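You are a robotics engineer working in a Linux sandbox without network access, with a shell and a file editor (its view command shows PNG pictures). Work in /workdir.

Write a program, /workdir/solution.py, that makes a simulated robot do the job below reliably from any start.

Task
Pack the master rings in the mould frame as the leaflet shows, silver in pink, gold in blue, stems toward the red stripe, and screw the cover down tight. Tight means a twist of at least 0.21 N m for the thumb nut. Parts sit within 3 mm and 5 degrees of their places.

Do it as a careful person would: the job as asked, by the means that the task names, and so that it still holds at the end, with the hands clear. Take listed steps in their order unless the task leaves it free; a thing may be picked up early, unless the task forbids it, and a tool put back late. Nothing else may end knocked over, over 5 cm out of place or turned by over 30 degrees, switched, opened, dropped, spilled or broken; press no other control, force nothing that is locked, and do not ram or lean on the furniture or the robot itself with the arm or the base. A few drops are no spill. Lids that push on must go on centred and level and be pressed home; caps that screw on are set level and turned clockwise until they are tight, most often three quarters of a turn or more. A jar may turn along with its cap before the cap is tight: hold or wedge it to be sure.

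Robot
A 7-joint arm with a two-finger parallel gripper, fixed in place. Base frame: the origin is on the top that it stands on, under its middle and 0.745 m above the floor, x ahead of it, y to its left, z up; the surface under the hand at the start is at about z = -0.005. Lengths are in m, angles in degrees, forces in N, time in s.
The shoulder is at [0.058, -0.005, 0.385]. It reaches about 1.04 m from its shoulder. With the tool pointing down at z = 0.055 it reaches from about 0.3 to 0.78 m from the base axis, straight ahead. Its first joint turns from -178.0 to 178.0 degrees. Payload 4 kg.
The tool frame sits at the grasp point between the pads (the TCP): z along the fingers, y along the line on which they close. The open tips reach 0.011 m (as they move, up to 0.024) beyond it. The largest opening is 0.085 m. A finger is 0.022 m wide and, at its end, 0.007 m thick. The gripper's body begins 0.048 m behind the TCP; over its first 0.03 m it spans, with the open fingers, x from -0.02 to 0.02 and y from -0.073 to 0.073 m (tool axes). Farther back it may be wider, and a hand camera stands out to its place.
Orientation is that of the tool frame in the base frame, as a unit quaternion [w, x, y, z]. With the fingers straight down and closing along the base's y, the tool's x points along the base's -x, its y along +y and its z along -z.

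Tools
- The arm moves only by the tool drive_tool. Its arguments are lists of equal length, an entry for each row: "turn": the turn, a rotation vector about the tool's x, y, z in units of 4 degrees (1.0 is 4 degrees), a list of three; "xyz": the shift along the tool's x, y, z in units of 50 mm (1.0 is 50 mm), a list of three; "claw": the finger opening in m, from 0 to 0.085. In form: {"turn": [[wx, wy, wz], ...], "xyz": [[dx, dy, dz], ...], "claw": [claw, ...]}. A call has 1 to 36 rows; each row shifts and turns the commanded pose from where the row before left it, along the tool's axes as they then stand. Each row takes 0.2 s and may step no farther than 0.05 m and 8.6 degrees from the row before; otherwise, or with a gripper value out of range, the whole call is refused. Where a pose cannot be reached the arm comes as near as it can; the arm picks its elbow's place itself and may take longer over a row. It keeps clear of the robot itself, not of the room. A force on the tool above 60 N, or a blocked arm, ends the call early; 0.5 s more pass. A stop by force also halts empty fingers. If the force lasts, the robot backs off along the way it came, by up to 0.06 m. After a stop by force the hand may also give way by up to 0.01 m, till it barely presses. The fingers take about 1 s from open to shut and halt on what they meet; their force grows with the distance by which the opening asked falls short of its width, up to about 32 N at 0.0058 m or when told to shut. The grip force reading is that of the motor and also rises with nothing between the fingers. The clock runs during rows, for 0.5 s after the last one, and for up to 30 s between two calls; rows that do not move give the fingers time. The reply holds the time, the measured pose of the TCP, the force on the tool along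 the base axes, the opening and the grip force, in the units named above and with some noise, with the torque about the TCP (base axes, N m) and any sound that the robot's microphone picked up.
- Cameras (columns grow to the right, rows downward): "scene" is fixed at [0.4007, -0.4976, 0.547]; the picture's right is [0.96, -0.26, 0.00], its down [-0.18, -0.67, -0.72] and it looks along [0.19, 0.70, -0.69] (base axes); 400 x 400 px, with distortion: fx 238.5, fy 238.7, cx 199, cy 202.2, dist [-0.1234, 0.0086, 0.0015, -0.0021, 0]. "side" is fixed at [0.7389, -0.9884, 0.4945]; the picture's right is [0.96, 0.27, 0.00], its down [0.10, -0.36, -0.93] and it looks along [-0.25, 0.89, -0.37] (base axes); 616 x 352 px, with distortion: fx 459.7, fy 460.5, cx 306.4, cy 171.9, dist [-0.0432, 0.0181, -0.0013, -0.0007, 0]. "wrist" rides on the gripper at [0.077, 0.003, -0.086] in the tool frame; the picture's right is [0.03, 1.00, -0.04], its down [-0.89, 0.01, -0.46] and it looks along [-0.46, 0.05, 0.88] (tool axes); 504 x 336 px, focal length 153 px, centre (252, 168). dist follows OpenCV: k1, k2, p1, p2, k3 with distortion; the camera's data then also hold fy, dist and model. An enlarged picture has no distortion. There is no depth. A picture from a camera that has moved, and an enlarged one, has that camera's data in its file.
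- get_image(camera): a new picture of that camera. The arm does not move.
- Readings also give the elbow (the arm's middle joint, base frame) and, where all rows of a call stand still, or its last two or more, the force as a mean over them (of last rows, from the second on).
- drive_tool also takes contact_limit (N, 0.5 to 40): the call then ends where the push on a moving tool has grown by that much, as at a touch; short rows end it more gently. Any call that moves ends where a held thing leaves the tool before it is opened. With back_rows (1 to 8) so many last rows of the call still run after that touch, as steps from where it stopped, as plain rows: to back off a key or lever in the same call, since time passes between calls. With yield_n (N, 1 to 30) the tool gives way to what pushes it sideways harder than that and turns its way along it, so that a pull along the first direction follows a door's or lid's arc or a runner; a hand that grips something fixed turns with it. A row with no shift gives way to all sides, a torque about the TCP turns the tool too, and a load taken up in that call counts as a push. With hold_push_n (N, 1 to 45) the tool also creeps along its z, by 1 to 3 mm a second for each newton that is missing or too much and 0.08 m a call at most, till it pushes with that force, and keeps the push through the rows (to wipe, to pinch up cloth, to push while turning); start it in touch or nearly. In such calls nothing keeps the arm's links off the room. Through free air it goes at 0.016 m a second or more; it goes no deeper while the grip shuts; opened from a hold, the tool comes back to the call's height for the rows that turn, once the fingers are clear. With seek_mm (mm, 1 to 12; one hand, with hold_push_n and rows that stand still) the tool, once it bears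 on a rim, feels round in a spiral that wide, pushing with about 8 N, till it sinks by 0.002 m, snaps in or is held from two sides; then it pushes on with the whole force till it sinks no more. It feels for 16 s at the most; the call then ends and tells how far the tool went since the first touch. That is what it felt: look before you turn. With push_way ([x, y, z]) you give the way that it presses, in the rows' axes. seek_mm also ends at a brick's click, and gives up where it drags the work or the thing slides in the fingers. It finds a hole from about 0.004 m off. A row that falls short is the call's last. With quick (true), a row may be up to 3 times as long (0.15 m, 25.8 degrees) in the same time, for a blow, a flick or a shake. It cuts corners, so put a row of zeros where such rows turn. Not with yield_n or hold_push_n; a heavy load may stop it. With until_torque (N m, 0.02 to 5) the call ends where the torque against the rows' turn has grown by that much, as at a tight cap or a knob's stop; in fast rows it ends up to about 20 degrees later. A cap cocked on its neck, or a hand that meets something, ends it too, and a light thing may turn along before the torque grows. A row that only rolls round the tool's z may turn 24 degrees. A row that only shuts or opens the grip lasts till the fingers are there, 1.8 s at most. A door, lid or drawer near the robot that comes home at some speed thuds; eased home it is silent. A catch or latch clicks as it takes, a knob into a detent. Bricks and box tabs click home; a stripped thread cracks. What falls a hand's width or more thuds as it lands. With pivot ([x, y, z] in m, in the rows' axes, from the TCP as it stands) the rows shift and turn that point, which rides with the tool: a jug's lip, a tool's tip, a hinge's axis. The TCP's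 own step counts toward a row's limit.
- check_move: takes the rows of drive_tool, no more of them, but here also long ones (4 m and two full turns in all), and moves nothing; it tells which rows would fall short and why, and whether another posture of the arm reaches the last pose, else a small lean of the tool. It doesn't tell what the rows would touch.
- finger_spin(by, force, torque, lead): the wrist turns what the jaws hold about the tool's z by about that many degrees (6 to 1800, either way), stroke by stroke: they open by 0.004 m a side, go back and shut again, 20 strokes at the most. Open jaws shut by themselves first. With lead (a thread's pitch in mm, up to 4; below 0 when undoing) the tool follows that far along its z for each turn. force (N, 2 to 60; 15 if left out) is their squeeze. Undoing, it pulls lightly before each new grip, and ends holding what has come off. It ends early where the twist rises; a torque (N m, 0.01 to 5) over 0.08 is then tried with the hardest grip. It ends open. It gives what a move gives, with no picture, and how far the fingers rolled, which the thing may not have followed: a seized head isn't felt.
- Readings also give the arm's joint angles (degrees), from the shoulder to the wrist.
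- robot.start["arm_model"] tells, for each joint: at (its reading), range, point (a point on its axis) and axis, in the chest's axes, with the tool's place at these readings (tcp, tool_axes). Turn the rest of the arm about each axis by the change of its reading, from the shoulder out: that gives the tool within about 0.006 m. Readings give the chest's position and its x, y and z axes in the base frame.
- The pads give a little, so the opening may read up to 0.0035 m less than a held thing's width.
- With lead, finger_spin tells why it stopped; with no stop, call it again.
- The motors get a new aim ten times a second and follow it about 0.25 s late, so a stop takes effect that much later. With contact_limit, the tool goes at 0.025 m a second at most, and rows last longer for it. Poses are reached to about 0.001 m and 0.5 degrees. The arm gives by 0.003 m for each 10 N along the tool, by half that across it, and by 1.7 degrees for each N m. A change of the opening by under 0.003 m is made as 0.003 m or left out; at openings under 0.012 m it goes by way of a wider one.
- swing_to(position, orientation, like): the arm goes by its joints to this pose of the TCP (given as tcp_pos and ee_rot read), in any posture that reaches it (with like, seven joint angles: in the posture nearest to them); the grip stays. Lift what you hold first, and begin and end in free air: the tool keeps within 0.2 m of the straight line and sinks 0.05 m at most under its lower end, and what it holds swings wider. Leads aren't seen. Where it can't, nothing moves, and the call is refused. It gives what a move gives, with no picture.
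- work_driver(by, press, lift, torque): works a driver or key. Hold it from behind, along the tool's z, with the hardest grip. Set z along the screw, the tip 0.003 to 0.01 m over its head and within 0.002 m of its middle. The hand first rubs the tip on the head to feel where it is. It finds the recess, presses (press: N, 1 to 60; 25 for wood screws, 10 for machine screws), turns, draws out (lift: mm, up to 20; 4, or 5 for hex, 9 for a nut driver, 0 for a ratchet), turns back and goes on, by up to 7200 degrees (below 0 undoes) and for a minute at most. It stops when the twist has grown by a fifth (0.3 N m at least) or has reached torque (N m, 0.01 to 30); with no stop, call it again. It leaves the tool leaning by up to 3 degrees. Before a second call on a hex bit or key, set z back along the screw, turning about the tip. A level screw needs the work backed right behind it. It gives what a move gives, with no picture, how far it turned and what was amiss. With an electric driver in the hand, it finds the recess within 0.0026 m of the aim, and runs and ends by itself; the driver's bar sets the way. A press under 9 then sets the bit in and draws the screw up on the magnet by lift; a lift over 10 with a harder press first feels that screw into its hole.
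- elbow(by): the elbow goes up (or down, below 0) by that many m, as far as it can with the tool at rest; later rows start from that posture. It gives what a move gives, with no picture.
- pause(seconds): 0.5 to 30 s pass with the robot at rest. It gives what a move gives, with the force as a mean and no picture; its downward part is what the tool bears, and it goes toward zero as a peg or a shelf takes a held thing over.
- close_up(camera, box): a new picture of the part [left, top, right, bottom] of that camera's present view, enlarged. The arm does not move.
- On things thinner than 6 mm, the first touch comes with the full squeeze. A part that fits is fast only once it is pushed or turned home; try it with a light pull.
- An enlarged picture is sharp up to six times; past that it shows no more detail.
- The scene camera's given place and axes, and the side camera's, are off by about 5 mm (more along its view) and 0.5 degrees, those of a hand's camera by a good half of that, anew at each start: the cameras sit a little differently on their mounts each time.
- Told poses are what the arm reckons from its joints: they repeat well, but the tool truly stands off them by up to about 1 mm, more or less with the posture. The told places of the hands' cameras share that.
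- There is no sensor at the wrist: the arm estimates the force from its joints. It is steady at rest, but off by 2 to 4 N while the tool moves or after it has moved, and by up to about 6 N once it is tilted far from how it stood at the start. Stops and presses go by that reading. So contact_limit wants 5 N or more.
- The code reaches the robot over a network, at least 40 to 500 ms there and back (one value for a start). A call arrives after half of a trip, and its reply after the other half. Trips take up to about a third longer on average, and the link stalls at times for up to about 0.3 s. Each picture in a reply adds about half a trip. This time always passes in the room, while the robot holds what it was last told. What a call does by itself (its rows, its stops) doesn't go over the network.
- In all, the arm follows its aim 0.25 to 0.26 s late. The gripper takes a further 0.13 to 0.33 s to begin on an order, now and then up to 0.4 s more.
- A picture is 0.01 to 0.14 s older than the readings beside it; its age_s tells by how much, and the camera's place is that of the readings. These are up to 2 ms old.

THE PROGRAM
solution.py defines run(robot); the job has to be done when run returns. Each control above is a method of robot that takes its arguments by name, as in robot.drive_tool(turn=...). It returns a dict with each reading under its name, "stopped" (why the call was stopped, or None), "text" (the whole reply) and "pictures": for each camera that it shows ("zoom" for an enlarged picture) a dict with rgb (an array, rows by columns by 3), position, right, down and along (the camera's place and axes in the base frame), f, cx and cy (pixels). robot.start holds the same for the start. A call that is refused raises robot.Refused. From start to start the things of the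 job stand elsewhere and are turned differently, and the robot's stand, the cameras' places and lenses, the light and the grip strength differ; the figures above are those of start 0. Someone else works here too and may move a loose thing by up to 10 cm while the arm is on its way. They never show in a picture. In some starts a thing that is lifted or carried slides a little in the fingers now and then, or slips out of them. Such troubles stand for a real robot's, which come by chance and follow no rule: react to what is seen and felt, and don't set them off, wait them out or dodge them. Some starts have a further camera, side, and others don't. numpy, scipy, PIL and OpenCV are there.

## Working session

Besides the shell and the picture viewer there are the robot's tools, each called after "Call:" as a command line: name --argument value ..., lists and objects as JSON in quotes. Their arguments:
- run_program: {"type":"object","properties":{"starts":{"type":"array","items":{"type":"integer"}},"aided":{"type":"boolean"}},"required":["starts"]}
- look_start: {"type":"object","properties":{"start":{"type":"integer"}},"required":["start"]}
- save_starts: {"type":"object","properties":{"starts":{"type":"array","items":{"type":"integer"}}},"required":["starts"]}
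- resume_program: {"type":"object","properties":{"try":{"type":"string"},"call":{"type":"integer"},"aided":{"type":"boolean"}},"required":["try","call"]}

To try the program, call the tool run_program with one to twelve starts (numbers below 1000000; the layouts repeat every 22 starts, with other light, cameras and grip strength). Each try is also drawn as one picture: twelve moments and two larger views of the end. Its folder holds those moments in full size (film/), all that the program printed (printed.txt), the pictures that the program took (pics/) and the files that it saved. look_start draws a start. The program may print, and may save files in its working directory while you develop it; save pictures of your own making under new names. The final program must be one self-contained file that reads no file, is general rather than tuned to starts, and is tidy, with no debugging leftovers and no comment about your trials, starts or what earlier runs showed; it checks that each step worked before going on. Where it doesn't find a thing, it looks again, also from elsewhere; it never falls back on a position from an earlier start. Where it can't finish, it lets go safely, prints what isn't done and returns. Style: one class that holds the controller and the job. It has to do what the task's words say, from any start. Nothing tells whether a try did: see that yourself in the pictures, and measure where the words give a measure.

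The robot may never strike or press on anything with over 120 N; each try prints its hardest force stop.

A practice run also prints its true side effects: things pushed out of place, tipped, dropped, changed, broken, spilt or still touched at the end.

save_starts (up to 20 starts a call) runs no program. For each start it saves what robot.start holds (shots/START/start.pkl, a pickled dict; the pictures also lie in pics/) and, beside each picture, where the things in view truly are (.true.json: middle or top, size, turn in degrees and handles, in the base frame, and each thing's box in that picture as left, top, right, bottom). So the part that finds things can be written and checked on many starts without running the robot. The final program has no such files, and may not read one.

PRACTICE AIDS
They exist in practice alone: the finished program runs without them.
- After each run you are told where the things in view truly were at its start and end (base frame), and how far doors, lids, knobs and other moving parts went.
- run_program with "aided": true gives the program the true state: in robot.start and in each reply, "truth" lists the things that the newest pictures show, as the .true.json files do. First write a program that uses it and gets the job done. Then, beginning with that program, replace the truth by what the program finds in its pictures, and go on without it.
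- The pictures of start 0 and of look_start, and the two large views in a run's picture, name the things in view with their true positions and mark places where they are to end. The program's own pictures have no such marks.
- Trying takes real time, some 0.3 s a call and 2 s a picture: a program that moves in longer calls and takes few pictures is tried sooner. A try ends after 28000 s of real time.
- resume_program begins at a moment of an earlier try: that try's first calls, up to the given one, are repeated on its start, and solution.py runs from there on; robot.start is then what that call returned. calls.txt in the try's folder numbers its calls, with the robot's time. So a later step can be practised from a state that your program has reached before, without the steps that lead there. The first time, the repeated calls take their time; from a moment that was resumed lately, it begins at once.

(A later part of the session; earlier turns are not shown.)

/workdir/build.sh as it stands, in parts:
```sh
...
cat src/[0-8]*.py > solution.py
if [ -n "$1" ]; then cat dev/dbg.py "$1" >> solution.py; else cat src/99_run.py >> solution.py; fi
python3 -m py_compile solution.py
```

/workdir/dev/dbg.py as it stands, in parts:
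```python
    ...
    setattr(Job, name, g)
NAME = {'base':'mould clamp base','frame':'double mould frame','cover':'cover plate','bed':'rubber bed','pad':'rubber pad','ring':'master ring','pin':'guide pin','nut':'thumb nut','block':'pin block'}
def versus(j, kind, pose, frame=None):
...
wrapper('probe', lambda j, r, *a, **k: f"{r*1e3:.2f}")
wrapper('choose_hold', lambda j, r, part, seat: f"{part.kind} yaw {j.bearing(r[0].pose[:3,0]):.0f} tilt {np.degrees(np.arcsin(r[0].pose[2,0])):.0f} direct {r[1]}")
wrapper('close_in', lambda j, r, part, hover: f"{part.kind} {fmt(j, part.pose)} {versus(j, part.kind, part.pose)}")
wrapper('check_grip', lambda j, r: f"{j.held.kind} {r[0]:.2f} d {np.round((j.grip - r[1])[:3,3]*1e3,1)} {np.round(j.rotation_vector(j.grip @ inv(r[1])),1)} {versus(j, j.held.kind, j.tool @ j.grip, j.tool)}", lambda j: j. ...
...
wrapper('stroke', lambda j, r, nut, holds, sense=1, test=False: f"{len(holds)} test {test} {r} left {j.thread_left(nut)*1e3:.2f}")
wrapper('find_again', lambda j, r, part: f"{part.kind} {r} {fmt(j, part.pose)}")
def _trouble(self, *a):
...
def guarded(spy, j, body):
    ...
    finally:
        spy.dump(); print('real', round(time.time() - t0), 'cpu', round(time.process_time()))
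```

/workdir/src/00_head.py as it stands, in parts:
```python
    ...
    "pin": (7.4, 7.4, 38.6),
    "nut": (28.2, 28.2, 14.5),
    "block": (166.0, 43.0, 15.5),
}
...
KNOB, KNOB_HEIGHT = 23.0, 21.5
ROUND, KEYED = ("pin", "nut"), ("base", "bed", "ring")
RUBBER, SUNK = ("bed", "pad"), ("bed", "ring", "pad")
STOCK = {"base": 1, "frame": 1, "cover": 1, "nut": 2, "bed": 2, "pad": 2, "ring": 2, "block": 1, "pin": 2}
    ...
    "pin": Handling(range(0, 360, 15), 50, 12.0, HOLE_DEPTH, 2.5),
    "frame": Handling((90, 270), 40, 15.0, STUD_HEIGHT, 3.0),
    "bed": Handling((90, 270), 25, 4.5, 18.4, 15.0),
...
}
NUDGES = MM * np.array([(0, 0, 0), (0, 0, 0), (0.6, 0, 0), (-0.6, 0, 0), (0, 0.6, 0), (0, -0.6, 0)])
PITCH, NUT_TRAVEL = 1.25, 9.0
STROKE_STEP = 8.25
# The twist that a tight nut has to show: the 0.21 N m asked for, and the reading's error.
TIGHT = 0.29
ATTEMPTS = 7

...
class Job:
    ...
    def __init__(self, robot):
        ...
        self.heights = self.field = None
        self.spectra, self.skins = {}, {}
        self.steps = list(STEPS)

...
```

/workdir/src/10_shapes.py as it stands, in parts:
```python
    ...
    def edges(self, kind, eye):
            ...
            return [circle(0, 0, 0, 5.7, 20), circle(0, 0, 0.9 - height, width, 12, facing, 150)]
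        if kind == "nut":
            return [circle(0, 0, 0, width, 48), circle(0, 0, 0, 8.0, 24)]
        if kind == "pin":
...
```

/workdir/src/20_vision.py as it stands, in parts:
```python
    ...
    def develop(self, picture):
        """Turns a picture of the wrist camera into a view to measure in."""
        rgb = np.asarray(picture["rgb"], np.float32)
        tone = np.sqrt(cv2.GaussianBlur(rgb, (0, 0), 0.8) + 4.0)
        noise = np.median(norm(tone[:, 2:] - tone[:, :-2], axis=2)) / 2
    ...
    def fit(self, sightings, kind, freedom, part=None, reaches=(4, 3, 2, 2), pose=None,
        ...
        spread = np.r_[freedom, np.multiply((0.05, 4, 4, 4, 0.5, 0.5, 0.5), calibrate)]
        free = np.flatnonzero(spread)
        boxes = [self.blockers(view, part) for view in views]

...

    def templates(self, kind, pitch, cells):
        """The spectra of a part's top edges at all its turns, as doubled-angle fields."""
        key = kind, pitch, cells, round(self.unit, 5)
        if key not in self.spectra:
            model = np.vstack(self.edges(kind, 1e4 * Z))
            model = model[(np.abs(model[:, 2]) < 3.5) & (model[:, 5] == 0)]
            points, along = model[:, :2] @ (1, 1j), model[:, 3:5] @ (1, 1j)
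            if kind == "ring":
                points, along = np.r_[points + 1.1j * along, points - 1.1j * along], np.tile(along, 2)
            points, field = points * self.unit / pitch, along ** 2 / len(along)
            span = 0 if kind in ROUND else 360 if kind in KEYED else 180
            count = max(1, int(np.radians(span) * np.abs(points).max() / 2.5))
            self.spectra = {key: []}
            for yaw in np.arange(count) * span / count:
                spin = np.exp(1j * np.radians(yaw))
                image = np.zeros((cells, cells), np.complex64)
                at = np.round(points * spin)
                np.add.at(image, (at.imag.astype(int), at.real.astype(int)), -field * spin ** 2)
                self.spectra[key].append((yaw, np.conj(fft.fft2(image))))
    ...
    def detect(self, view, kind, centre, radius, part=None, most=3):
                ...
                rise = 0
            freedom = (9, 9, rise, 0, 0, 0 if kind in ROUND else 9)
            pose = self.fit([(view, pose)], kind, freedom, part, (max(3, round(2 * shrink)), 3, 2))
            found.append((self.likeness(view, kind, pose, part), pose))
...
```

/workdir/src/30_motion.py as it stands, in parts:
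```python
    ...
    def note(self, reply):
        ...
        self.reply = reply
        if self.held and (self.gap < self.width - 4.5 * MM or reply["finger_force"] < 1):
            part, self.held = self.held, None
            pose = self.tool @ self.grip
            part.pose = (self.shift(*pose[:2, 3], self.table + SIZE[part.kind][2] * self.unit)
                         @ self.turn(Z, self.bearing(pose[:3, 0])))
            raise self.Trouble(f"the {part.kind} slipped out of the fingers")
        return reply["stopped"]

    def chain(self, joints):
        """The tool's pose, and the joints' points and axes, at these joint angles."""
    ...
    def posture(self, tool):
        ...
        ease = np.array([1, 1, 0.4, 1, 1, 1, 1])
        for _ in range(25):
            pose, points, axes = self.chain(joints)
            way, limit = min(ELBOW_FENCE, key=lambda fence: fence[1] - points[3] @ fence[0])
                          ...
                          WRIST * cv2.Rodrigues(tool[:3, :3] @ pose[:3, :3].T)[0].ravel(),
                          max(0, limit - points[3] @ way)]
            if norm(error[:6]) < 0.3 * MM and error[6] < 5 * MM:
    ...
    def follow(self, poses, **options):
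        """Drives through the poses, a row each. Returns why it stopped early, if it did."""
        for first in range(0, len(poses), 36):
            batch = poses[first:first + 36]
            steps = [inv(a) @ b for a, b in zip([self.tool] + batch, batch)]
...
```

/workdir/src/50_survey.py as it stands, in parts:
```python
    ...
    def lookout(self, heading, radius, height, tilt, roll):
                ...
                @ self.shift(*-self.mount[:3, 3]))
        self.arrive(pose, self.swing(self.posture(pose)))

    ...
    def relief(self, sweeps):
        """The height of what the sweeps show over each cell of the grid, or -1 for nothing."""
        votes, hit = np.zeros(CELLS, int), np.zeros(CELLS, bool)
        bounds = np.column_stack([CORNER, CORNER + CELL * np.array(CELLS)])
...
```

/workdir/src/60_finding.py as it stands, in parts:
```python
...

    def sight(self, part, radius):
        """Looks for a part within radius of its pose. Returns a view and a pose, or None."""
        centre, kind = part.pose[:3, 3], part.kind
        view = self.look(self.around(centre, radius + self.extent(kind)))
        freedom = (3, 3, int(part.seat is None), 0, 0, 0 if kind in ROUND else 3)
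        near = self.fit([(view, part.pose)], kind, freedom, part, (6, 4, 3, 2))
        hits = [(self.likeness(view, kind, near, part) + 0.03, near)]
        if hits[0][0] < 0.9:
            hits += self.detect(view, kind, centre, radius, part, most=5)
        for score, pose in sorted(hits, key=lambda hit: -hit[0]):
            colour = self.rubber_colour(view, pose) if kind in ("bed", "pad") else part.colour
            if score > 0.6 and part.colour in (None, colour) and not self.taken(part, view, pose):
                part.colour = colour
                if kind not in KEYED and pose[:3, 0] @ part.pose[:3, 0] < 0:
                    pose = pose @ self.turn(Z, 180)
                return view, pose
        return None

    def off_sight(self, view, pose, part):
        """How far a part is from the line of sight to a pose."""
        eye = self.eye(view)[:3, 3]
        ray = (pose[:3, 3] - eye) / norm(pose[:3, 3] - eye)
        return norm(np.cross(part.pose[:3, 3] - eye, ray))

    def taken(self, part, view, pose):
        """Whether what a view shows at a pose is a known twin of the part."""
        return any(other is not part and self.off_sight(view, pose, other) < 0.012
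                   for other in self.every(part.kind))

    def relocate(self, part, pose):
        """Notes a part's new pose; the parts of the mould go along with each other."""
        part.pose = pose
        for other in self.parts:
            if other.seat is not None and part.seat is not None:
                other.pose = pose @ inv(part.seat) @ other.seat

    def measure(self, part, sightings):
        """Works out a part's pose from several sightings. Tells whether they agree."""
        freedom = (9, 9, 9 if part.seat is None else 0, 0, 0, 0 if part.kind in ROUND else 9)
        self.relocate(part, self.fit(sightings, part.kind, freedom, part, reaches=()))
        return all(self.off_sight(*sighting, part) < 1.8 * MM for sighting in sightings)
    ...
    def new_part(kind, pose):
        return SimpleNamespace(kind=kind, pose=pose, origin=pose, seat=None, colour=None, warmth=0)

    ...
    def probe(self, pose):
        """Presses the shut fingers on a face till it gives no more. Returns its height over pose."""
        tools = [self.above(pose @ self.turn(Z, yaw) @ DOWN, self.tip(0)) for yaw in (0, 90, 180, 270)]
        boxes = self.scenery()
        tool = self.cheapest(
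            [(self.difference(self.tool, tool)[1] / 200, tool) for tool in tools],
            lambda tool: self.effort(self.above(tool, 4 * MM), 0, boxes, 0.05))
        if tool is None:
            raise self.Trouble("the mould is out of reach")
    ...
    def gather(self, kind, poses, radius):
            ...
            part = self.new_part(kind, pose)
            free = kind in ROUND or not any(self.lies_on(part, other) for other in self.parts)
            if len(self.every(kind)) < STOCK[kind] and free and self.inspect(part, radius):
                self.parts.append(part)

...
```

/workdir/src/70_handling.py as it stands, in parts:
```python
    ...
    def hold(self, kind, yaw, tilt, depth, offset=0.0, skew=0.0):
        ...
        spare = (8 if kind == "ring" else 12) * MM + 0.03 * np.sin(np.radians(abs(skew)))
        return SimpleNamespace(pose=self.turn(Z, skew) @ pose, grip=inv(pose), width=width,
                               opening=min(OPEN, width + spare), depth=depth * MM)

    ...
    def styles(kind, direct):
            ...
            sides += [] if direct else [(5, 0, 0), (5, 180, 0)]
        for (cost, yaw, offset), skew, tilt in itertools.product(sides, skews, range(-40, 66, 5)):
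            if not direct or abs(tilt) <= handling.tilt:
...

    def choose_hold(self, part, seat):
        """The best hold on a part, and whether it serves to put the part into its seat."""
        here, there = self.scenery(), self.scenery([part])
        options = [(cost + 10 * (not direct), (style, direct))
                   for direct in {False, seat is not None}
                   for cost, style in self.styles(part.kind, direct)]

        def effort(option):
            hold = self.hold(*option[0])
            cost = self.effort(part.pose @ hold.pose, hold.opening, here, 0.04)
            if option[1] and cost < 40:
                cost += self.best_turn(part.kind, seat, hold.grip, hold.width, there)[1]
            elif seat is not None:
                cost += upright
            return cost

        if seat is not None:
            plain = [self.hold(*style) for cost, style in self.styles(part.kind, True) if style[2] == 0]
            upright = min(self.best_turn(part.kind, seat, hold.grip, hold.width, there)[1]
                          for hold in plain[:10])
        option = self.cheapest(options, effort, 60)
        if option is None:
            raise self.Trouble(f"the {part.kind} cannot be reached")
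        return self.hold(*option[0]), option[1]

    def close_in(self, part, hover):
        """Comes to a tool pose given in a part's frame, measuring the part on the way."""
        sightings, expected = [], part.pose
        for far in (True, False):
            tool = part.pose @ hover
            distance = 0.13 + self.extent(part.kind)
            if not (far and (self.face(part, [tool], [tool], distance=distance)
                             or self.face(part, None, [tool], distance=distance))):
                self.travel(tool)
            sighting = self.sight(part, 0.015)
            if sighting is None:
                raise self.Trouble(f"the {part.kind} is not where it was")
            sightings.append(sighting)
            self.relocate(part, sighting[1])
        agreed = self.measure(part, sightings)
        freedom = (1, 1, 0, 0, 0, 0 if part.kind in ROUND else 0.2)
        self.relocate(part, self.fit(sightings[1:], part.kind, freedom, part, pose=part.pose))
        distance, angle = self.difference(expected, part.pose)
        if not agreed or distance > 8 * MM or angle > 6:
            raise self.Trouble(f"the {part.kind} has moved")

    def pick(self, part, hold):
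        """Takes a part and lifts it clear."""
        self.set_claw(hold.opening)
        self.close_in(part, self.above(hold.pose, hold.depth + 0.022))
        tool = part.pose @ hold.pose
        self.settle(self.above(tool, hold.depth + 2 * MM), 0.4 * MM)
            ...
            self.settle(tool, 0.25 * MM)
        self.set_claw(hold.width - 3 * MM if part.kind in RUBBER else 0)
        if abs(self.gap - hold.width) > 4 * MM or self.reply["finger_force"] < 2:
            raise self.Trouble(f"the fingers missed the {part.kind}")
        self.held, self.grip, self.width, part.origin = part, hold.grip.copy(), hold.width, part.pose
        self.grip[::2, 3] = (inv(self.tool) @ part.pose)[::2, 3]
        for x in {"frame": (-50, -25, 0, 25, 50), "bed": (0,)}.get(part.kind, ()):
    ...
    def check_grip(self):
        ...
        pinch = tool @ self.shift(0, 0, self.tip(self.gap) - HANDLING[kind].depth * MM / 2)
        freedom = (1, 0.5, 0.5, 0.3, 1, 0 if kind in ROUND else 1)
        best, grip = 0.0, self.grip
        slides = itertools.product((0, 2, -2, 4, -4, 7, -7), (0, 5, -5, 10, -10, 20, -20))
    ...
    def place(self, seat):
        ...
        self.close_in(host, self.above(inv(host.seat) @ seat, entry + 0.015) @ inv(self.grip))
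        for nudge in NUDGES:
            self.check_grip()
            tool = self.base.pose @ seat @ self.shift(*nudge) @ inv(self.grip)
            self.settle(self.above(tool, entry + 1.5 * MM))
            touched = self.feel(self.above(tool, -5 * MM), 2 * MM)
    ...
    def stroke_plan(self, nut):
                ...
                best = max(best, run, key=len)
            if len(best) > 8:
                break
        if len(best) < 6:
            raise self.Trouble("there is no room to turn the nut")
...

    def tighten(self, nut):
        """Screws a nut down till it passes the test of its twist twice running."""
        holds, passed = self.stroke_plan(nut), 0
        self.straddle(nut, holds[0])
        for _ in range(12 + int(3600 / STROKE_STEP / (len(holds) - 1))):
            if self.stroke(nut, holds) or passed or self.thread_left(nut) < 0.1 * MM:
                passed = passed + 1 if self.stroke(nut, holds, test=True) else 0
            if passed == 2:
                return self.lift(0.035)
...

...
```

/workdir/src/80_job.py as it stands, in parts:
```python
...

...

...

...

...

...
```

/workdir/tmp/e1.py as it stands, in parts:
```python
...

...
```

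```bash
cd /workdir && cat > tools/mz.py <<'E'
import re,sys
out=[]
for l in open('/workdir/runs/'+sys.argv[1]+'/log.txt'):
    m=re.match(r'#(\d+) t\S+ (\S*) (\d+) .*q \[(.*?)\] F \[(.*?)\] M \[(.*?)\] gap (\S+) (\S+)(.*)',l)
    if m and 'stroke' in m[2]:
        mz=round(100*float(m[6].split(', ')[2])); shut=float(m[8])>5
        if 'claw' in m[2]: out.append(f'\n#{m[1]} f{m[8]} shut {mz}:' if shut else f'open {mz}')
        elif not shut: out.append(f'back {mz}')
        else: out.append(f"{mz}"+('!' if m[9].strip() else '')+(f"(g{m[7]})" if len(sys.argv)>2 else ''))
print(' '.join(out))
E
python3 tools/mz.py 021_start45 | sed -n 7,22p; python3 tools/mz.py 021_start45 g | sed -n '15p;17p'; python3 tools/mz.py 021_start49 | sed -n 8,20p; grep "^#1[0-9][0-9][0-9] .*stroke" runs/021_start45/log.txt | sed -n '1,3p;20,24p' | sed -E 's/.*(q \[[^]]*\]).*(M \[[^]]*\]).*/\1 \2/'
```

```text
#973 f23.2 shut -23: -9 open -9 back -22 
#977 f24.1 shut -21: -14 open -16 back -12 
#981 f23.6 shut -13: -5 open -20 back -16 
#985 f24.1 shut -18: -19! open -18 back -21 
#989 f23.7 shut -14: 14 0 1 -4 -7 -10 -11 -16 9 21 13 6 open -24 back -19 
#1004 f24.1 shut -25: -3 open -14 back -16 
#1008 f23.9 shut 1: 9 5 1 -2 -15 -11 -18 -22 -8 -3 4 3 open -13 back -17 
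#1023 f24.3 shut -3: -21 open -16 back -12 
#1027 f23.6 shut 1: 12 4 0 -7 -3 -7 -2 -16 -17 -6 10 5 open -22 back -24 
#1042 f24.2 shut -14: -23 open -22 back -22 
#1046 f23.9 shut -3: 9 8 5 8 -1 -1 -2 -14 -14 3 17 8 open -13 back -17 
#1061 f24.0 shut -26: -6 open -6 back -10 
#1065 f23.7 shut -15: 23 5 -7 5 -4 -2 -7 -15 -13 -14 2 14 open -19 back -19 
#1080 f24.3 shut -18: -14! open -10 back -17 
#1084 f23.4 shut -3: 11 6 7 3 -2 -4 -10 -14 -15 -15 8 23 open -17 back -24 
#1099 f23.3 shut -33: -20! open -17 back -17 
#1027 f23.6 shut 1: 12(g29.6) 4(g29.9) 0(g29.9) -7(g29.9) -3(g29.9) -7(g29.9) -2(g29.6) -16(g29.6) -17(g29.2) -6(g29.2) 10(g29.6) 5(g29.6) open -22 back -24 
#1046 f23.9 shut -3: 9(g29.6) 8(g29.9) 5(g29.9) 8(g29.9) -1(g29.9) -1(g29.9) -2(g29.9) -14(g29.6) -14(g29.2) 3(g29.2) 17(g29.2) 8(g29.6) open -13 back -17 
#851 f25.5 shut -10: -9 open -12 back -10 
#855 f25.0 shut -17: -20 open -21 back -14 
#859 f24.9 shut -14: -15 open -19 back -13 
#863 f25.1 shut -21: 1 open -21 back -18 
#867 f24.8 shut -15: 4 -10 -16 -15 -10 -9 8 3 22 6 14 3 open -20 back -25 
#882 f24.5 shut -30: -23! open -17 back -11 
#886 f24.6 shut -6: 13 14 8 14 8 12 -10 -1 25 25 6 9 open -14 back -25 
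#901 f24.5 shut -26: -19! open -16 back -21 
#905 f24.3 shut -18: 14 -3 3 24 1 7 -11 14 19 22 6 9 open -26 back -20 
#920 f25.2 shut -7: -48! open -38 back -27 
#924 f24.8 shut -19: -5 3 11 -4 -11 -10 2 -8 -4 9 14 15 open -18 back -23 
#939 f25.0 shut -26: -9! open -11 back -2 
#943 f24.1 shut 6: 20 18 8 4 3 -5 -9 -6 -2 1 -2 17 open -18 back -22 
q [-28  45   9 141  46  -9  56] M [0.36, 0.03, 0.13]
q [-28  45   8 141  45  -8  54] M [0.29, -0.07, 0.06]
q [-29  45   8 141  45  -8  54] M [0.33, 0.26, -0.24]
q [-28  45   8 141  45  -8  56] M [0.31, 0.14, 0.04]
q [-29  45   8 141  44  -8  55] M [0.41, 0.15, 0.03]
q [-29  45   8 141  44  -8  55] M [0.42, -0.01, -0.13]
q [-26  45  13 141  59 -11  73] M [0.35, -0.23, -0.17]
q [-26  45  13 141  59 -11  73] M [0.36, -0.35, -0.03]
```

```bash
cd /workdir && W=140 tools/dg.sh 021_start55 'DBG (sight|measure) (block|pin)' | head -24; cat > tmp/t6.py <<'E'
import sys; sys.path.insert(0,'/workdir/tools')
from off import *
P=pickle.load(open('/workdir/runs/021_start54/states.pkl','rb')); j=Job(SimpleNamespace(start=P['start']))
for hs,tilt in ((np.linspace(68,-65,10),0),(np.linspace(-65,68,14),36)):
  for roll in (0,25,-25):
    for i,h in enumerate(hs):
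        pose=j.shift(*j.polar(h,*((0.48, 0.56), (0.45, 0.53))[i % 2]))@j.attitude(h,tilt,roll)@j.shift(*-j.mount[:3,3])
        q=j.posture(pose)
        if q is None or (h>55 and roll==0): print(round(h),tilt,roll,q,norm(j.wrist(pose)))
E
python3 tmp/t6.py
```

```text
sight block None r0.030 NONE 
sight block None r0.030 NONE 
sight block None r0.030 NONE 
sight block None r0.030 [22.1 209.2 10.4] 0.2 [0.63]
sight block None r0.020 NONE 
sight block None r0.030 NONE 
sight block None r0.030 NONE 
sight block None r0.030 NONE 
sight block None r0.030 NONE 
sight block None r0.030 NONE 
sight block None r0.030 NONE 
sight block None r0.030 NONE 
sight block None r0.030 NONE 
sight block None r0.030 NONE 
sight block None r0.030 NONE 
sight block None r0.030 NONE 
sight block None r0.030 NONE 
68 0 0 [68.634 12.05   0.014 80.292  0.004 87.653 -0.617] 0.5658511254338847
-34 36 0 None 0.3788596692319863
58 36 0 [ 58.687  -1.181   0.038 111.78    0.946  33.401  -1.495] 0.4212425676446742
68 36 0 [ 69.029  -3.531   0.047 119.953   1.257  27.582  -1.9  ] 0.3788596692319864
```

```bash
cd /workdir && cat > tmp/t7.py <<'E'
import sys; sys.path.insert(0,'/workdir/tools')
from off import *
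S=pickle.load(open('/workdir/runs/021_start55/shots.pkl','rb'))
T=[t for t in truths(S) if t['name']=='pin block']; print(T)
j,_=restore(S,75); j.heights=S[0]['heights']; j.map_room(.08); t=T[0]
pose=j.shift(*t['centre'][:2],t['centre'][2]+t['size'][2]/2)@j.turn(Z,t['yaw']); ims=[]
j.parts=j.parts[:1]
for k in range(57):
    if S[k]['tag']!='zoom': continue
    v=dev(j,S[k]); u=j.project(v,pose[:3,3])
    if np.all((u>60)&(u<v.size-60)):
        h=j.detect(v,'block',pose[:3,3],0.05); p=j.fit([(v,pose)],'block',(9,9,3,0,0,9))
        print(k,[(round(s,2),p[:3,3]) for s,p in h[:1]],j.likeness(v,'block',p))
        im=overlay(j,v,'block',p,None,None,3); c=(u*3).astype(int); im=np.pad(im,((300,300),(300,300),(0,0))); ims.append(im[c[1]+100:c[1]+500,c[0]+50:c[0]+550].copy())
grid(ims[:3],3,'/workdir/tmp/a.png',1,['']*3)
E
python3 tmp/t7.py; python3 - <<'E'
import pickle
for n in range(22,42):
    T=pickle.load(open(f'/workdir/data/truth{n}.pkl','rb')); b=[t for t in T if t['name']=='mould clamp base'][0]; u=b['size'][0]/184
    print(n%22,[[round(s/u,1) for s in t['size']] for t in T if t['name']=='pin block'][:1],end='; ')
E
```

```text
[{'name': 'pin block', 'centre': [0.706, 0.27, 0.003], 'size': [0.158, 0.041, 0.015], 'yaw': 18.0, 'tilt': 0, 'foot_top_z': [-0.004, 0.011]}]
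41 [(np.float64(0.96), array([0.707, 0.271, 0.008]))] 0.9634146341463414
43 [(np.float64(0.98), array([0.707, 0.272, 0.008]))] 0.975609756097561
45 [(np.float64(0.94), array([0.707, 0.271, 0.009]))] 0.9390243902439024
47 [(np.float64(0.93), array([0.707, 0.271, 0.009]))] 0.926829268292683
0 [[164.2, 42.6, 15.6]]; 1 [[164.5, 42.8, 15.6]]; 2 []; 3 [[164.9, 42.2, 15.1]]; 4 []; 5 []; 6 []; 7 [[164.5, 43.2, 15.4]]; 8 [[164.4, 42.4, 15.5]]; 9 [[164.6, 42.9, 15.3]]; 10 [[165.1, 43.1, 15.8]]; 11 []; 12 [[165.2, 42.9, 15.7]]; 13 []; 14 []; 15 [[164.4, 43.1, 15.7]]; 16 []; 17 [[164.5, 42.8, 15.6]]; 18 [[164.5, 42.1, 15.4]]; 19 [[164.2, 42.5, 15.8]]; 
```

View /workdir/tmp/a.png

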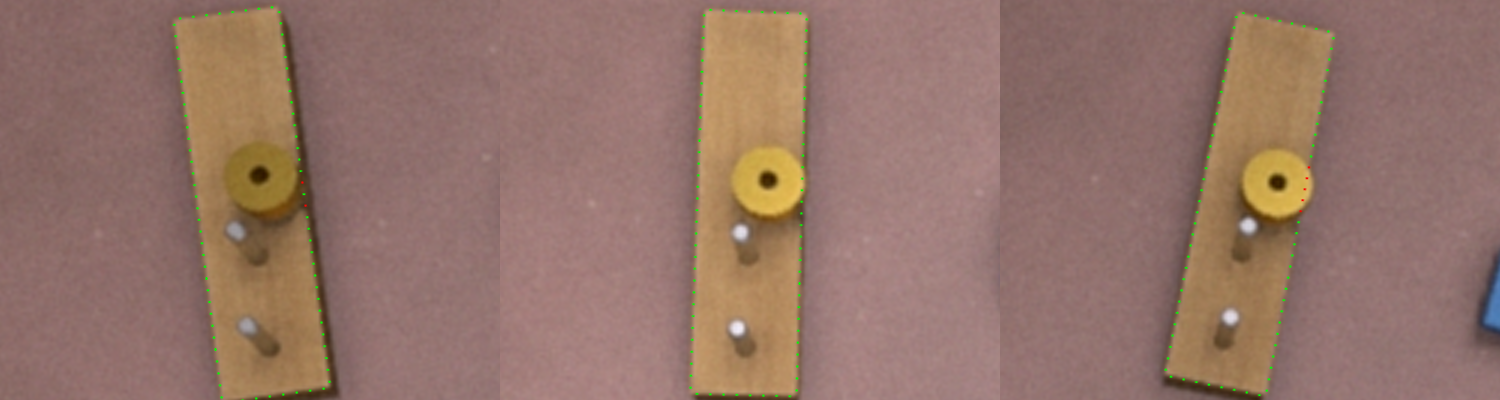

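```bash
cd /workdir && cat > tmp/e4.py <<'E'
import sys; sys.path.insert(0,'/workdir/tools')
from ed import *
H='src/00_head.py';S='src/10_shapes.py';V='src/20_vision.py';M='src/30_motion.py';P='src/40_paths.py';U='src/50_survey.py';G='src/70_handling.py'; J='src/80_job.py'; F='src/60_finding.py'
sub(H,'''    "nut": (28.2, 28.2, 14.5),
    "block": (166.0, 43.0, 15.5),''','''    "lying pin": (7.4, 38.6, 7.4),
    "nut": (28.2, 28.2, 14.5),
    "block": (164.6, 42.8, 15.5),''')
sub(H,'''("base", "bed", "ring")
RUBBER''','''("bed", "ring")
RUBBER''')
sub(H,'''    "frame": Handling(''','''    "lying pin": Handling((90, 270), 65, 5.2, HOLE_DEPTH, 2.5),
    "frame": Handling(''')
sub(H,'''NUDGES = MM * np.array([(0, 0, 0), (0, 0, 0), (0.6, 0, 0), (-0.6, 0, 0), (0, 0.6, 0), (0, -0.6, 0)])
''','''# Where a part is tried in turn, as a distance in mm and a direction from its seat.
NUDGES = [(0, 0), (0, 0), *itertools.product((0.7,), range(0, 360, 90)),
          *itertools.product((1.5,), range(0, 360, 60))]
''')
sub(H,'''# The twist that a tight nut has to show: the 0.21 N m asked for, and the reading's error.
TIGHT = 0.29
''','''TIGHT = 0.21
''')
sub(H,'''        self.spectra, self.skins = {}, {}
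''','''        self.skins = {}
''')
sub(S,'''        if kind == "nut":
            return [circle(0, 0, 0, width, 48)''','''        if kind == "lying pin":
            ends = np.array([(0, s * height / 2, -width / 2) for s in (1, -1)])
            return [*np.split(self.rod(*ends * (1, 0.9, 1), width, 16, eye), 2),
                    np.vstack([self.line(end - 2.6 * X, end + 2.6 * X, 5) for end in ends])]
        if kind == "nut":
            return [circle(0, 0, 0, width, 48)''')
sub(V,'''        rgb = np.asarray(picture["rgb"], np.float32)
        tone = np.sqrt(cv2.GaussianBlur(rgb, (0, 0), 0.8) + 4.0)''','''        rgb = np.ascontiguousarray(picture["rgb"], np.uint8)
        tone = np.sqrt(cv2.GaussianBlur(rgb.astype(np.float32), (0, 0), 0.8) + 4.0)''')
method(V,'templates','''
    def templates(self, kind, pitch, cells):
        """The spectra of a part's top edges at all its turns, as doubled-angle fields."""
        model = np.vstack(self.edges(kind, 1e4 * Z))
        model = model[(np.abs(model[:, 2]) < 4) & (np.abs(model[:, 5]) < 0.1)]
        points, along = model[:, :2] @ (1, 1j), model[:, 3:5] @ (1, 1j)
        if kind == "ring":
            points, along = np.r_[points + 1.1j * along, points - 1.1j * along], np.tile(along, 2)
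        points, field = points * self.unit / pitch, along ** 2 / len(along)
        span = 0 if kind in ROUND else 360 if kind in (*KEYED, "base") else 180
        count = max(1, int(np.radians(span) * np.abs(points).max() / 2.5))
        for yaw in np.arange(count) * span / count:
            spin = np.exp(1j * np.radians(yaw))
            image = np.zeros((cells, cells), np.complex64)
            at = np.round(points * spin)
            np.add.at(image, (at.imag.astype(int), at.real.astype(int)), -field * spin ** 2)
            yield yaw, np.conj(fft.fft2(image))
''')
sub(M,'for _ in range(25):\n            pose, points','for iteration in range(30):\n            pose, points')
sub(M,'max(0, limit - points[3] @ way)]','max(0, limit - iteration * MM - points[3] @ way)]')
sub(M,'''        for first in range(0, len(poses), 36):
''','''        limits = np.multiply((0.045, 8.4), 3 if options.get("quick") else 1)
        poses = [pose for step in zip([self.tool] + poses, poses) for pose in self.between(*step, *limits)]
        for first in range(0, len(poses), 36):
''')
sub(M,'''        if self.held and (self.gap < self.width - 4.5 * MM or reply["finger_force"] < 1):
            part, self.held = self.held, None
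            pose = self.tool @ self.grip
            part.pose = (self.shift(*pose[:2, 3], self.table + SIZE[part.kind][2] * self.unit)
                         @ self.turn(Z, self.bearing(pose[:3, 0])))
''','''        if self.held and (self.gap < max(self.width / 2, self.width - 9 * MM) or not self.squeezing()):
            part, self.held, self.claw = self.held, None, self.width + 5 * MM
            part.pose, part.fallen = self.tool @ self.grip, True
''')
sub(M,'''    def chain(self''','''    def squeezing(self):
        return self.reply["finger_force"] > 1

    def chain(self''')
sub(U,'''        self.arrive(pose, self.swing(self.posture(pose)))''','''        joints = self.posture(pose)
        self.arrive(pose, self.move(pose) if joints is None else self.swing(joints))''')
sub(U,'np.zeros(CELLS, int)','np.zeros(CELLS, np.uint8)')
method(F,'sight','''
    def sight(self, part, radius):
        """Looks for a part within radius of its pose. Returns a view and a pose, or None."""
        centre, kind = part.pose[:3, 3], part.kind
        view = self.look(self.around(centre, radius + self.extent(kind)))

        def fitted(pose, freedom, reaches, bonus):
            pose = self.fit([(view, pose)], kind, freedom, part, reaches)
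            return self.likeness(view, kind, pose, part) + bonus, pose

        def ranked():
            return sorted(hits, key=lambda hit: -hit[0])

        hits = [fitted(part.pose, (3, 3, part.seat is None, 0, 0, 3), (6, 4, 3, 2), 0.03)]
        if hits[0][0] < 0.9:
            hits += self.detect(view, kind, centre, radius, part, most=5)
        if ranked()[0][0] < 0.9 and part.fallen:
            for (_, pose), (x, y) in itertools.product(hits[:4], LEANS):
                hits.append(fitted(pose @ self.motion((0, 0, 0, x, y, 0)), (9,) * 6,
                                   (12, 8, 6, 4, 3, 2), -0.1))
        for score, pose in ranked():
            colour = self.rubber_colour(view, pose) if kind in RUBBER else part.colour
            if score > 0.6 and part.colour in (None, colour) and not self.taken(part, view, pose):
                part.colour = colour
                return view, self.nearest_turn(kind, pose, part.pose)
        return None

    def turns(self, kind, pose):
        """The poses in which a part has the same outline."""
        step = 15 if kind in ROUND else 360 if kind in KEYED else 180
        return [pose @ self.turn(Z, yaw) for yaw in range(0, 360, step)]

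    def nearest_turn(self, kind, pose, other):
        return min(self.turns(kind, pose), key=lambda turn: self.difference(turn, other)[1])
''')
method(G,'turns','')
sub(H,'''STROKE_STEP''','''# How a fallen part may lean, in degrees about its x and y.
LEANS = ((0, 0), (15, 0), (-15, 0), (0, 12), (0, -12))
STROKE_STEP''')
sub(V,'''        free = np.flatnonzero(spread)
''','''        spread[5] *= kind not in (*ROUND, "held pin")
        free = np.flatnonzero(spread)
''')
sub(V,'''            freedom = (9, 9, rise, 0, 0, 0 if kind in ROUND else 9)
            pose = self.fit([(view, pose)], kind, freedom, part, (max(3, round(2 * shrink)), 3, 2))''','''            pose = self.fit([(view, pose)], kind, (9, 9, rise, 0, 0, 9), part,
                            (max(3, round(2 * shrink)), 3, 2))''')
sub(F,'''        freedom = (9, 9, 9 if part.seat is None else 0, 0, 0, 0 if part.kind in ROUND else 9)
''','''        tilt = 9 * any(pose[2, 2] < 0.9999 for _, pose in sightings)
        freedom = (9, 9, 9 * (part.seat is None), tilt, tilt, 9)
''')
sub(F,"seat=None, colour=None, warmth=0)","seat=None, fallen=False,\n                               colour=None, warmth=0.0)")
sub(F,'''            free = kind in ROUND or not any(self.lies_on(part, other) for other in self.parts)
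''','''            free = kind in ROUND or not any(
                self.lies_on(part, other) for other in self.parts if other.kind not in ROUND)
''')
sub(F,'''        tools = [self.above(pose @ self.turn(Z, yaw) @ DOWN, self.tip(0)) for yaw in (0, 90, 180, 270)]
        boxes = self.scenery()
        tool = self.cheapest(
            [(self.difference(self.tool, tool)[1] / 200, tool) for tool in tools],
            lambda tool: self.effort(self.above(tool, 4 * MM), 0, boxes, 0.05))
''','''        boxes, options = self.scenery(), []
        for yaw, tilt in itertools.product(range(0, 360, 90), range(-20, 21, 4)):
            tool = pose @ self.attitude(yaw, tilt, 0) @ self.shift(0, 0, -self.tip(0))
            tool = self.above(tool, 0.011 * np.sin(np.radians(abs(tilt))))
            options.append((abs(tilt) / 2 + self.difference(self.tool, tool)[1] / 200, tool))
        tool = self.cheapest(options, lambda tool: self.effort(self.above(tool, 4 * MM), 0, boxes, 0.05))
''')
sub(G,'''        return SimpleNamespace(pose=self.turn(Z, skew) @ pose, grip=inv(pose), width=width,
''','''        grip = inv(pose)
        if kind == "lying pin":
            kind, side = "pin", np.sign(offset)
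            top = np.multiply(SIZE["lying pin"], (0, side, -1)) * self.unit / 2
            grip = grip @ self.shift(*top) @ self.turn(X, -90 * side)
        return SimpleNamespace(kind=kind, pose=self.turn(Z, skew) @ pose, grip=grip, width=width,
''')
sub(G,'''        for (cost, yaw, offset), skew''','''        if kind == "lying pin":
            sides = [(0, yaw, offset) for yaw in handling.yaws for offset in (10, -10)]
        for (cost, yaw, offset), skew''')
method(G,'choose_hold','''
    def choose_hold(self, part, seat):
        """The best hold on a part, and whether it serves to put the part into its seat."""
        here, there = self.scenery(), self.scenery([part])

        def seating(hold):
            return self.best_turn(hold.kind, seat, hold.grip, hold.width, there)[1]

        def effort(option):
            hold = self.hold(*option[0])
            cost = self.effort(part.pose @ hold.pose, hold.opening, here, 0.04)
            return cost + seating(hold) if option[1] and cost < 60 else cost

        options, detour = [], 0
        if seat is not None:
            direct = sorted(self.styles(part.kind, True))
            options += [(cost, (style, True)) for cost, style in direct]
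            detour = 10 + min(20, *(seating(self.hold(*style)) for _, style in direct[:10]))
        if "pin" not in part.kind:
            options += [(cost + detour, (style, False)) for cost, style in self.styles(part.kind, False)]
        option = self.cheapest(options, effort, 60)
        if option is None:
            raise self.Trouble(f"the {part.kind} cannot be reached")
        return self.hold(*option[0]), option[1]
''')
method(G,'close_in','''
    def close_in(self, part, hover):
        """Comes to a tool pose given in a part's frame, measuring the part on the way.

        Views in the hand's last attitude come first, since they share the arm's errors.
        """
        expected, tool, near = part.pose, part.pose @ hover, None
        far = (self.face(part, [tool], [tool], distance=0.13 + self.extent(part.kind))
               and self.sight(part, 0.015))
        if far:
            self.relocate(part, far[1])
            near = self.try_travel(part.pose @ hover) and self.sight(part, 0.015)
        if near and self.measure(part, [far, near]):
            self.relocate(part, self.fit([near], part.kind, (1, 1, 0, 0, 0, 0.2), part, pose=part.pose))
        else:
            self.relocate(part, expected)
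            if not self.inspect(part, 0.015):
                self.relocate(part, expected)
                raise self.Trouble(f"the {part.kind} is not where it was")
        distance, angle = self.difference(expected, part.pose)
        if distance > 8 * MM or angle > 9:
            raise self.Trouble(f"the {part.kind} has moved")
        distance, angle = self.difference(self.tool, part.pose @ hover)
        if distance > 6 * MM or angle > 6:
            self.travel(part.pose @ hover)
''')
sub(G,'''        if abs(self.gap - hold.width) > 4 * MM or self.reply["finger_force"] < 2:
            raise self.Trouble(f"the fingers missed the {part.kind}")
        self.held, self.grip, self.width, part.origin = part, hold.grip.copy(), hold.width, part.pose
''','''        if abs(self.gap - hold.width) > 4 * MM or not self.squeezing():
            raise self.Trouble(f"the fingers missed the {part.kind}")
        part.kind, part.fallen = hold.kind, False
        part.pose = part.origin = tool @ hold.grip
        self.held, self.grip, self.width = part, hold.grip.copy(), hold.width
''')
sub(G,'hold.width - 3 * MM if','hold.width - 3.5 * MM if')
sub(G,'''        freedom = (1, 0.5, 0.5, 0.3, 1, 0 if kind in ROUND else 1)
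''','''        freedom = (1, 0.5, 0.5, 0.3, 1, 0.3 if kind in ROUND else 1)
''')
sub(V,'''        spread[5] *= kind not in (*ROUND, "held pin")''','''        spread[5] *= kind not in ROUND''')
sub(G,'''        for nudge in NUDGES:
            self.check_grip()
            tool = self.base.pose @ seat @ self.shift(*nudge) @ inv(self.grip)
''','''        for distance, direction in NUDGES:
            self.check_grip()
            nudge = self.shift(*self.turn(Z, direction)[:3, 0] * distance * MM)
            tool = self.base.pose @ seat @ nudge @ inv(self.grip)
''')
sub(G,'''            if len(best) > 8:
                break
        if len(best) < 6:''','''            if len(best) > 9:
                break
        if len(best) < 7:''')
method(G,'stroke','''
    def twists(self, poses):
        """The twist readings at rest after each small turn along the poses."""
        readings = []
        for start, end in zip(poses, poses[1:]):
            for pose in self.between(start, end, degrees=3):
                self.follow([pose])
                readings.append(self.reply["moment"][2])
        return readings

    def stroke(self, nut, holds, sense=1, test=False):
        """Turns a nut through holds, and goes back open. Tells whether the nut resisted.

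        A test measures the twist against that of the same turns with open fingers.
        """
        lead = sense * PITCH * self.unit * STROKE_STEP / 360
        sinks = np.minimum(lead * np.arange(len(holds)), max(0, self.thread_left(nut)))
        poses = [self.above(nut.pose, -sink) @ hold.pose for sink, hold in zip(sinks, holds)]
        if test:
            idle = np.mean(self.twists(poses[:3])[1:])
            self.set_claw(0)
            resisted = max(self.twists(poses[2:7])) - idle > TIGHT
        else:
            self.set_claw(0)
            resisted = bool(self.follow(poses[1:], until_torque=2 * TIGHT if sense > 0 else 1.0))
        self.set_claw(holds[0].width + 8 * MM)
        reached = np.argmin([self.difference(self.tool, pose)[1] for pose in poses])
        nut.pose = self.above(nut.pose, -sinks[reached])
        self.follow([nut.pose @ hold.pose for hold in [*holds[reached::-2], holds[0]]], quick=True)
        return resisted
''')
method(G,'tighten','''
    def tighten(self, nut):
        """Screws a nut down till it has passed the test of its twist twice."""
        holds, passed = self.stroke_plan(nut), 0
        self.straddle(nut, holds[0])
        for _ in range(8 + int(3000 / STROKE_STEP / (len(holds) - 1))):
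            if self.stroke(nut, holds) or self.thread_left(nut) < 0.1 * MM:
                passed = passed + 1 if self.stroke(nut, holds, test=True) else 0
            if passed == 2:
                self.lift(0.035)
                return
        raise self.Trouble("the nut does not get tight")
''')
sub(G,'''        while self.thread_left(nut) < (NUT_TRAVEL + PITCH) * self.unit:
            self.stroke(nut, holds, -1)
''','''        for _ in range(4 + int(3000 / STROKE_STEP / (len(holds) - 1))):
            if self.thread_left(nut) < (NUT_TRAVEL + PITCH) * self.unit:
                self.stroke(nut, holds, -1)
''')
method(J,'find_again','''
    def resting_ways(self, part):
        """The kinds and poses that a part may have after a fall onto the table or another part."""
        kind = "lying pin" if "pin" in part.kind else part.kind
        flat = self.shift(*part.pose[:2, 3], self.table) @ self.turn(Z, self.bearing(part.pose[:3, 0]))
        return [(kind, self.above(flat, (floor + SIZE[kind][2]) * self.unit)) for floor in (0, 14, 30)]

    def find_again(self, part):
        """Looks for a part nearby and then everywhere. Tells whether it was found."""
        def found(kind, pose, radius):
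            part.kind = kind
            self.relocate(part, pose)
            if self.inspect(part, radius):
                return True
            part.kind = known[0]
            self.relocate(part, known[1])
            return False

        known = part.kind, part.pose
        ways = [] if part.seat is not None else self.resting_ways(part)
        if part.fallen:
            ways = ways + [known] + [(part.kind, part.origin)] * (part.kind == "pin")
        elif found(*known, 0.02) or found(*known, 0.13):
            return True
        else:
            ways, part.fallen = [known] + ways, part.seat is None
        if any(found(*way, radius) for radius in (0.05, 0.14) for way in ways):
            return True
        if self.held:
            self.set_aside()
        for roll in (0, 25):
            _, views = self.survey(roll)
            for kind, level in [(kind, pose[2, 3]) for kind, pose in ways[:2]]:
                poses = self.candidates(kind, views, level)[:4]
                if any(found(kind, self.above(pose, level - pose[2, 3]), 0.03) for pose in poses):
                    return True
        return False
''')
method(J,'at_seat','''
    def at_seat(self, part, seat, distance, angle):
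        """Whether a part is over or in its seat, within a distance and an angle."""
        step = inv(self.nearest_turn(part.kind, self.base.pose @ seat, part.pose)) @ part.pose
        return (part.kind != "lying pin" and norm(step[:2, 3]) < distance
                and (part.kind in ROUND or abs(self.bearing(step[:3, 0])) < angle))
''')
sub(J,'''        nearest = min(self.turns(part.kind, seat), key=lambda turn: self.difference(turn, measured)[1])
        part.seat = measured if part.kind in SUNK else nearest
        part.pose = self.base.pose @ part.seat
''','''        part.seat = measured if part.kind in SUNK else self.nearest_turn(part.kind, seat, measured)
        part.pose, part.fallen = self.base.pose @ part.seat, False
''')
method(J,'recover','''
    def withdraw(self):
        """Frees the fingers of what they are not meant to hold, and lifts them."""
        if self.held is None:
            self.set_claw(max(self.claw, self.gap + 5 * MM * self.squeezing()))
        self.lift(np.clip(self.table + 0.12 - self.tool[2, 3], 0, 0.06))
''')
method(J,'install','''
    def install(self, part, seat):
        """Brings a part to its seat, trying again after mishaps."""
        trouble, confirmations = None, 0
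        entrance = self.above(seat, NUT_TRAVEL * self.unit * (part.kind == "nut"))
        for attempt in range(ATTEMPTS):
            try:
                if attempt:
                    self.withdraw()
                    if self.held and (self.held is not part or attempt % 2 == 0):
                        self.set_aside()
                    if not (self.find_again(self.base) and (self.held or self.find_again(part))):
                        break
                if self.held or confirmations == 2 or not self.at_seat(part, seat, 4 * MM, 8):
                    confirmations = 0
                    if self.held is None:
                        self.fetch(part, entrance)
                    self.place(entrance)
                if part.kind == "nut":
                    self.tighten(part)
                confirmations += 1
                return self.confirm(part, seat)
            except self.Trouble as error:
                trouble = error
        raise trouble
''')
sub(J,'''                if self.held is None:
                    self.set_claw(self.gap + 4.5 * MM)
                self.lift(np.clip(self.table + 0.15 - self.tool[2, 3], 0, 0.1))
''','''                self.withdraw()
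''')
sub(H,'ATTEMPTS = 7','ATTEMPTS = 9')
sub('dev/dbg.py',"'nut':'thumb nut'","'lying pin':'guide pin','nut':'thumb nut'")
sub('dev/dbg.py',"'cpu', round(time.process_time()))","'cpu', round(time.process_time()), 'MB', __import__('resource').getrusage(0).ru_maxrss // 1024)")
E
python3 tmp/e4.py; ./build.sh dev/t_full.py; python3 tmp/t6.py; cat > tmp/t8.py <<'E'
import sys,resource; sys.path.insert(0,'/workdir/tools')
from off import *
S=pickle.load(open('/workdir/runs/021_start51/shots.pkl','rb'))
mb=lambda w: print(w,resource.getrusage(0).ru_maxrss//1024,round(time.process_time(),1))
j,_=restore(S,75); mb('load')
V=[dev(j,s) for s in S[:57]]; W=[v for v,s in zip(V,S) if s['tag']=='wide']; C=[v for v,s in zip(V,S) if s['tag']!='wide']; mb('views')
j.heights=j.relief([(W[:10],0),(W[10:],36)]); mb('relief'); j.map_room(.08); mb('map')
for k in ('base','frame','ring','bed'): print(j.candidates(k,C,j.level(k))[0][:3,3]); mb(k)
E
OMP_NUM_THREADS=1 python3 tmp/t8.py; grep -n "DBG \(choose_hold\|confirm\)" -B1 runs/021_start51/log.txt | grep -o "#[0-9]*\|DBG [a-z_]* [a-z]*" | tr '\n' ' ' | cut -c1-300
```

```text
68 0 0 [68.634 12.05   0.014 80.292  0.004 87.653 -0.617] 0.5658511254338847
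58 36 0 [ 58.687  -1.181   0.038 111.78    0.946  33.401  -1.495] 0.4212425676446742
68 36 0 [ 69.029  -3.531   0.047 119.953   1.257  27.582  -1.9  ] 0.3788596692319864
load 208 0.4
views 319 0.7
relief 570 21.5
map 570 21.7
[0.427 0.146 0.007]
base 570 25.7
[0.24  0.135 0.013]
frame 570 30.4
[0.416 0.387 0.019]
ring 570 52.6
[0.135 0.393 0.007]
bed 570 60.0
DBG measure pin DBG choose_hold pin DBG measure pin DBG confirm pin DBG choose_hold pin DBG measure pin DBG confirm pin DBG choose_hold frame DBG find_again frame DBG choose_hold frame DBG find_again frame DBG choose_hold frame DBG find_again frame DBG choose_hold frame DBG find_again frame DBG choo
```

```bash
cd /workdir && ls && wc -l src/*.py && cat build.sh && cat tools/planall.sh && free -m
```

```text
__pycache__
build.sh
data
dev
pics
runs
shots
solution.py
src
start0
tmp
tools
  173 src/00_head.py
  129 src/10_shapes.py
  296 src/20_vision.py
  144 src/30_motion.py
  137 src/40_paths.py
  137 src/50_survey.py
  241 src/60_finding.py
  302 src/70_handling.py
  146 src/80_job.py
    3 src/99_run.py
 1708 total
#!/bin/bash
# usage: build.sh [dev tail]
cd /workdir
cat src/[0-8]*.py > solution.py
if [ -n "$1" ]; then cat dev/dbg.py "$1" >> solution.py; else cat src/99_run.py >> solution.py; fi
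python3 -m py_compile solution.py
cd /workdir; (python3 tools/plan.py 22 23 24 25 26 27 28 29 30 31 > tmp/p1.txt 2>&1 & python3 tools/plan.py 32 33 34 35 36 37 38 39 40 41 > tmp/p2.txt 2>&1; wait); cat tmp/p1.txt tmp/p2.txt
               total        used        free      shared  buff/cache   available
Mem:            3984         330        3283          13         598        3653
Swap:              0           0           0
```

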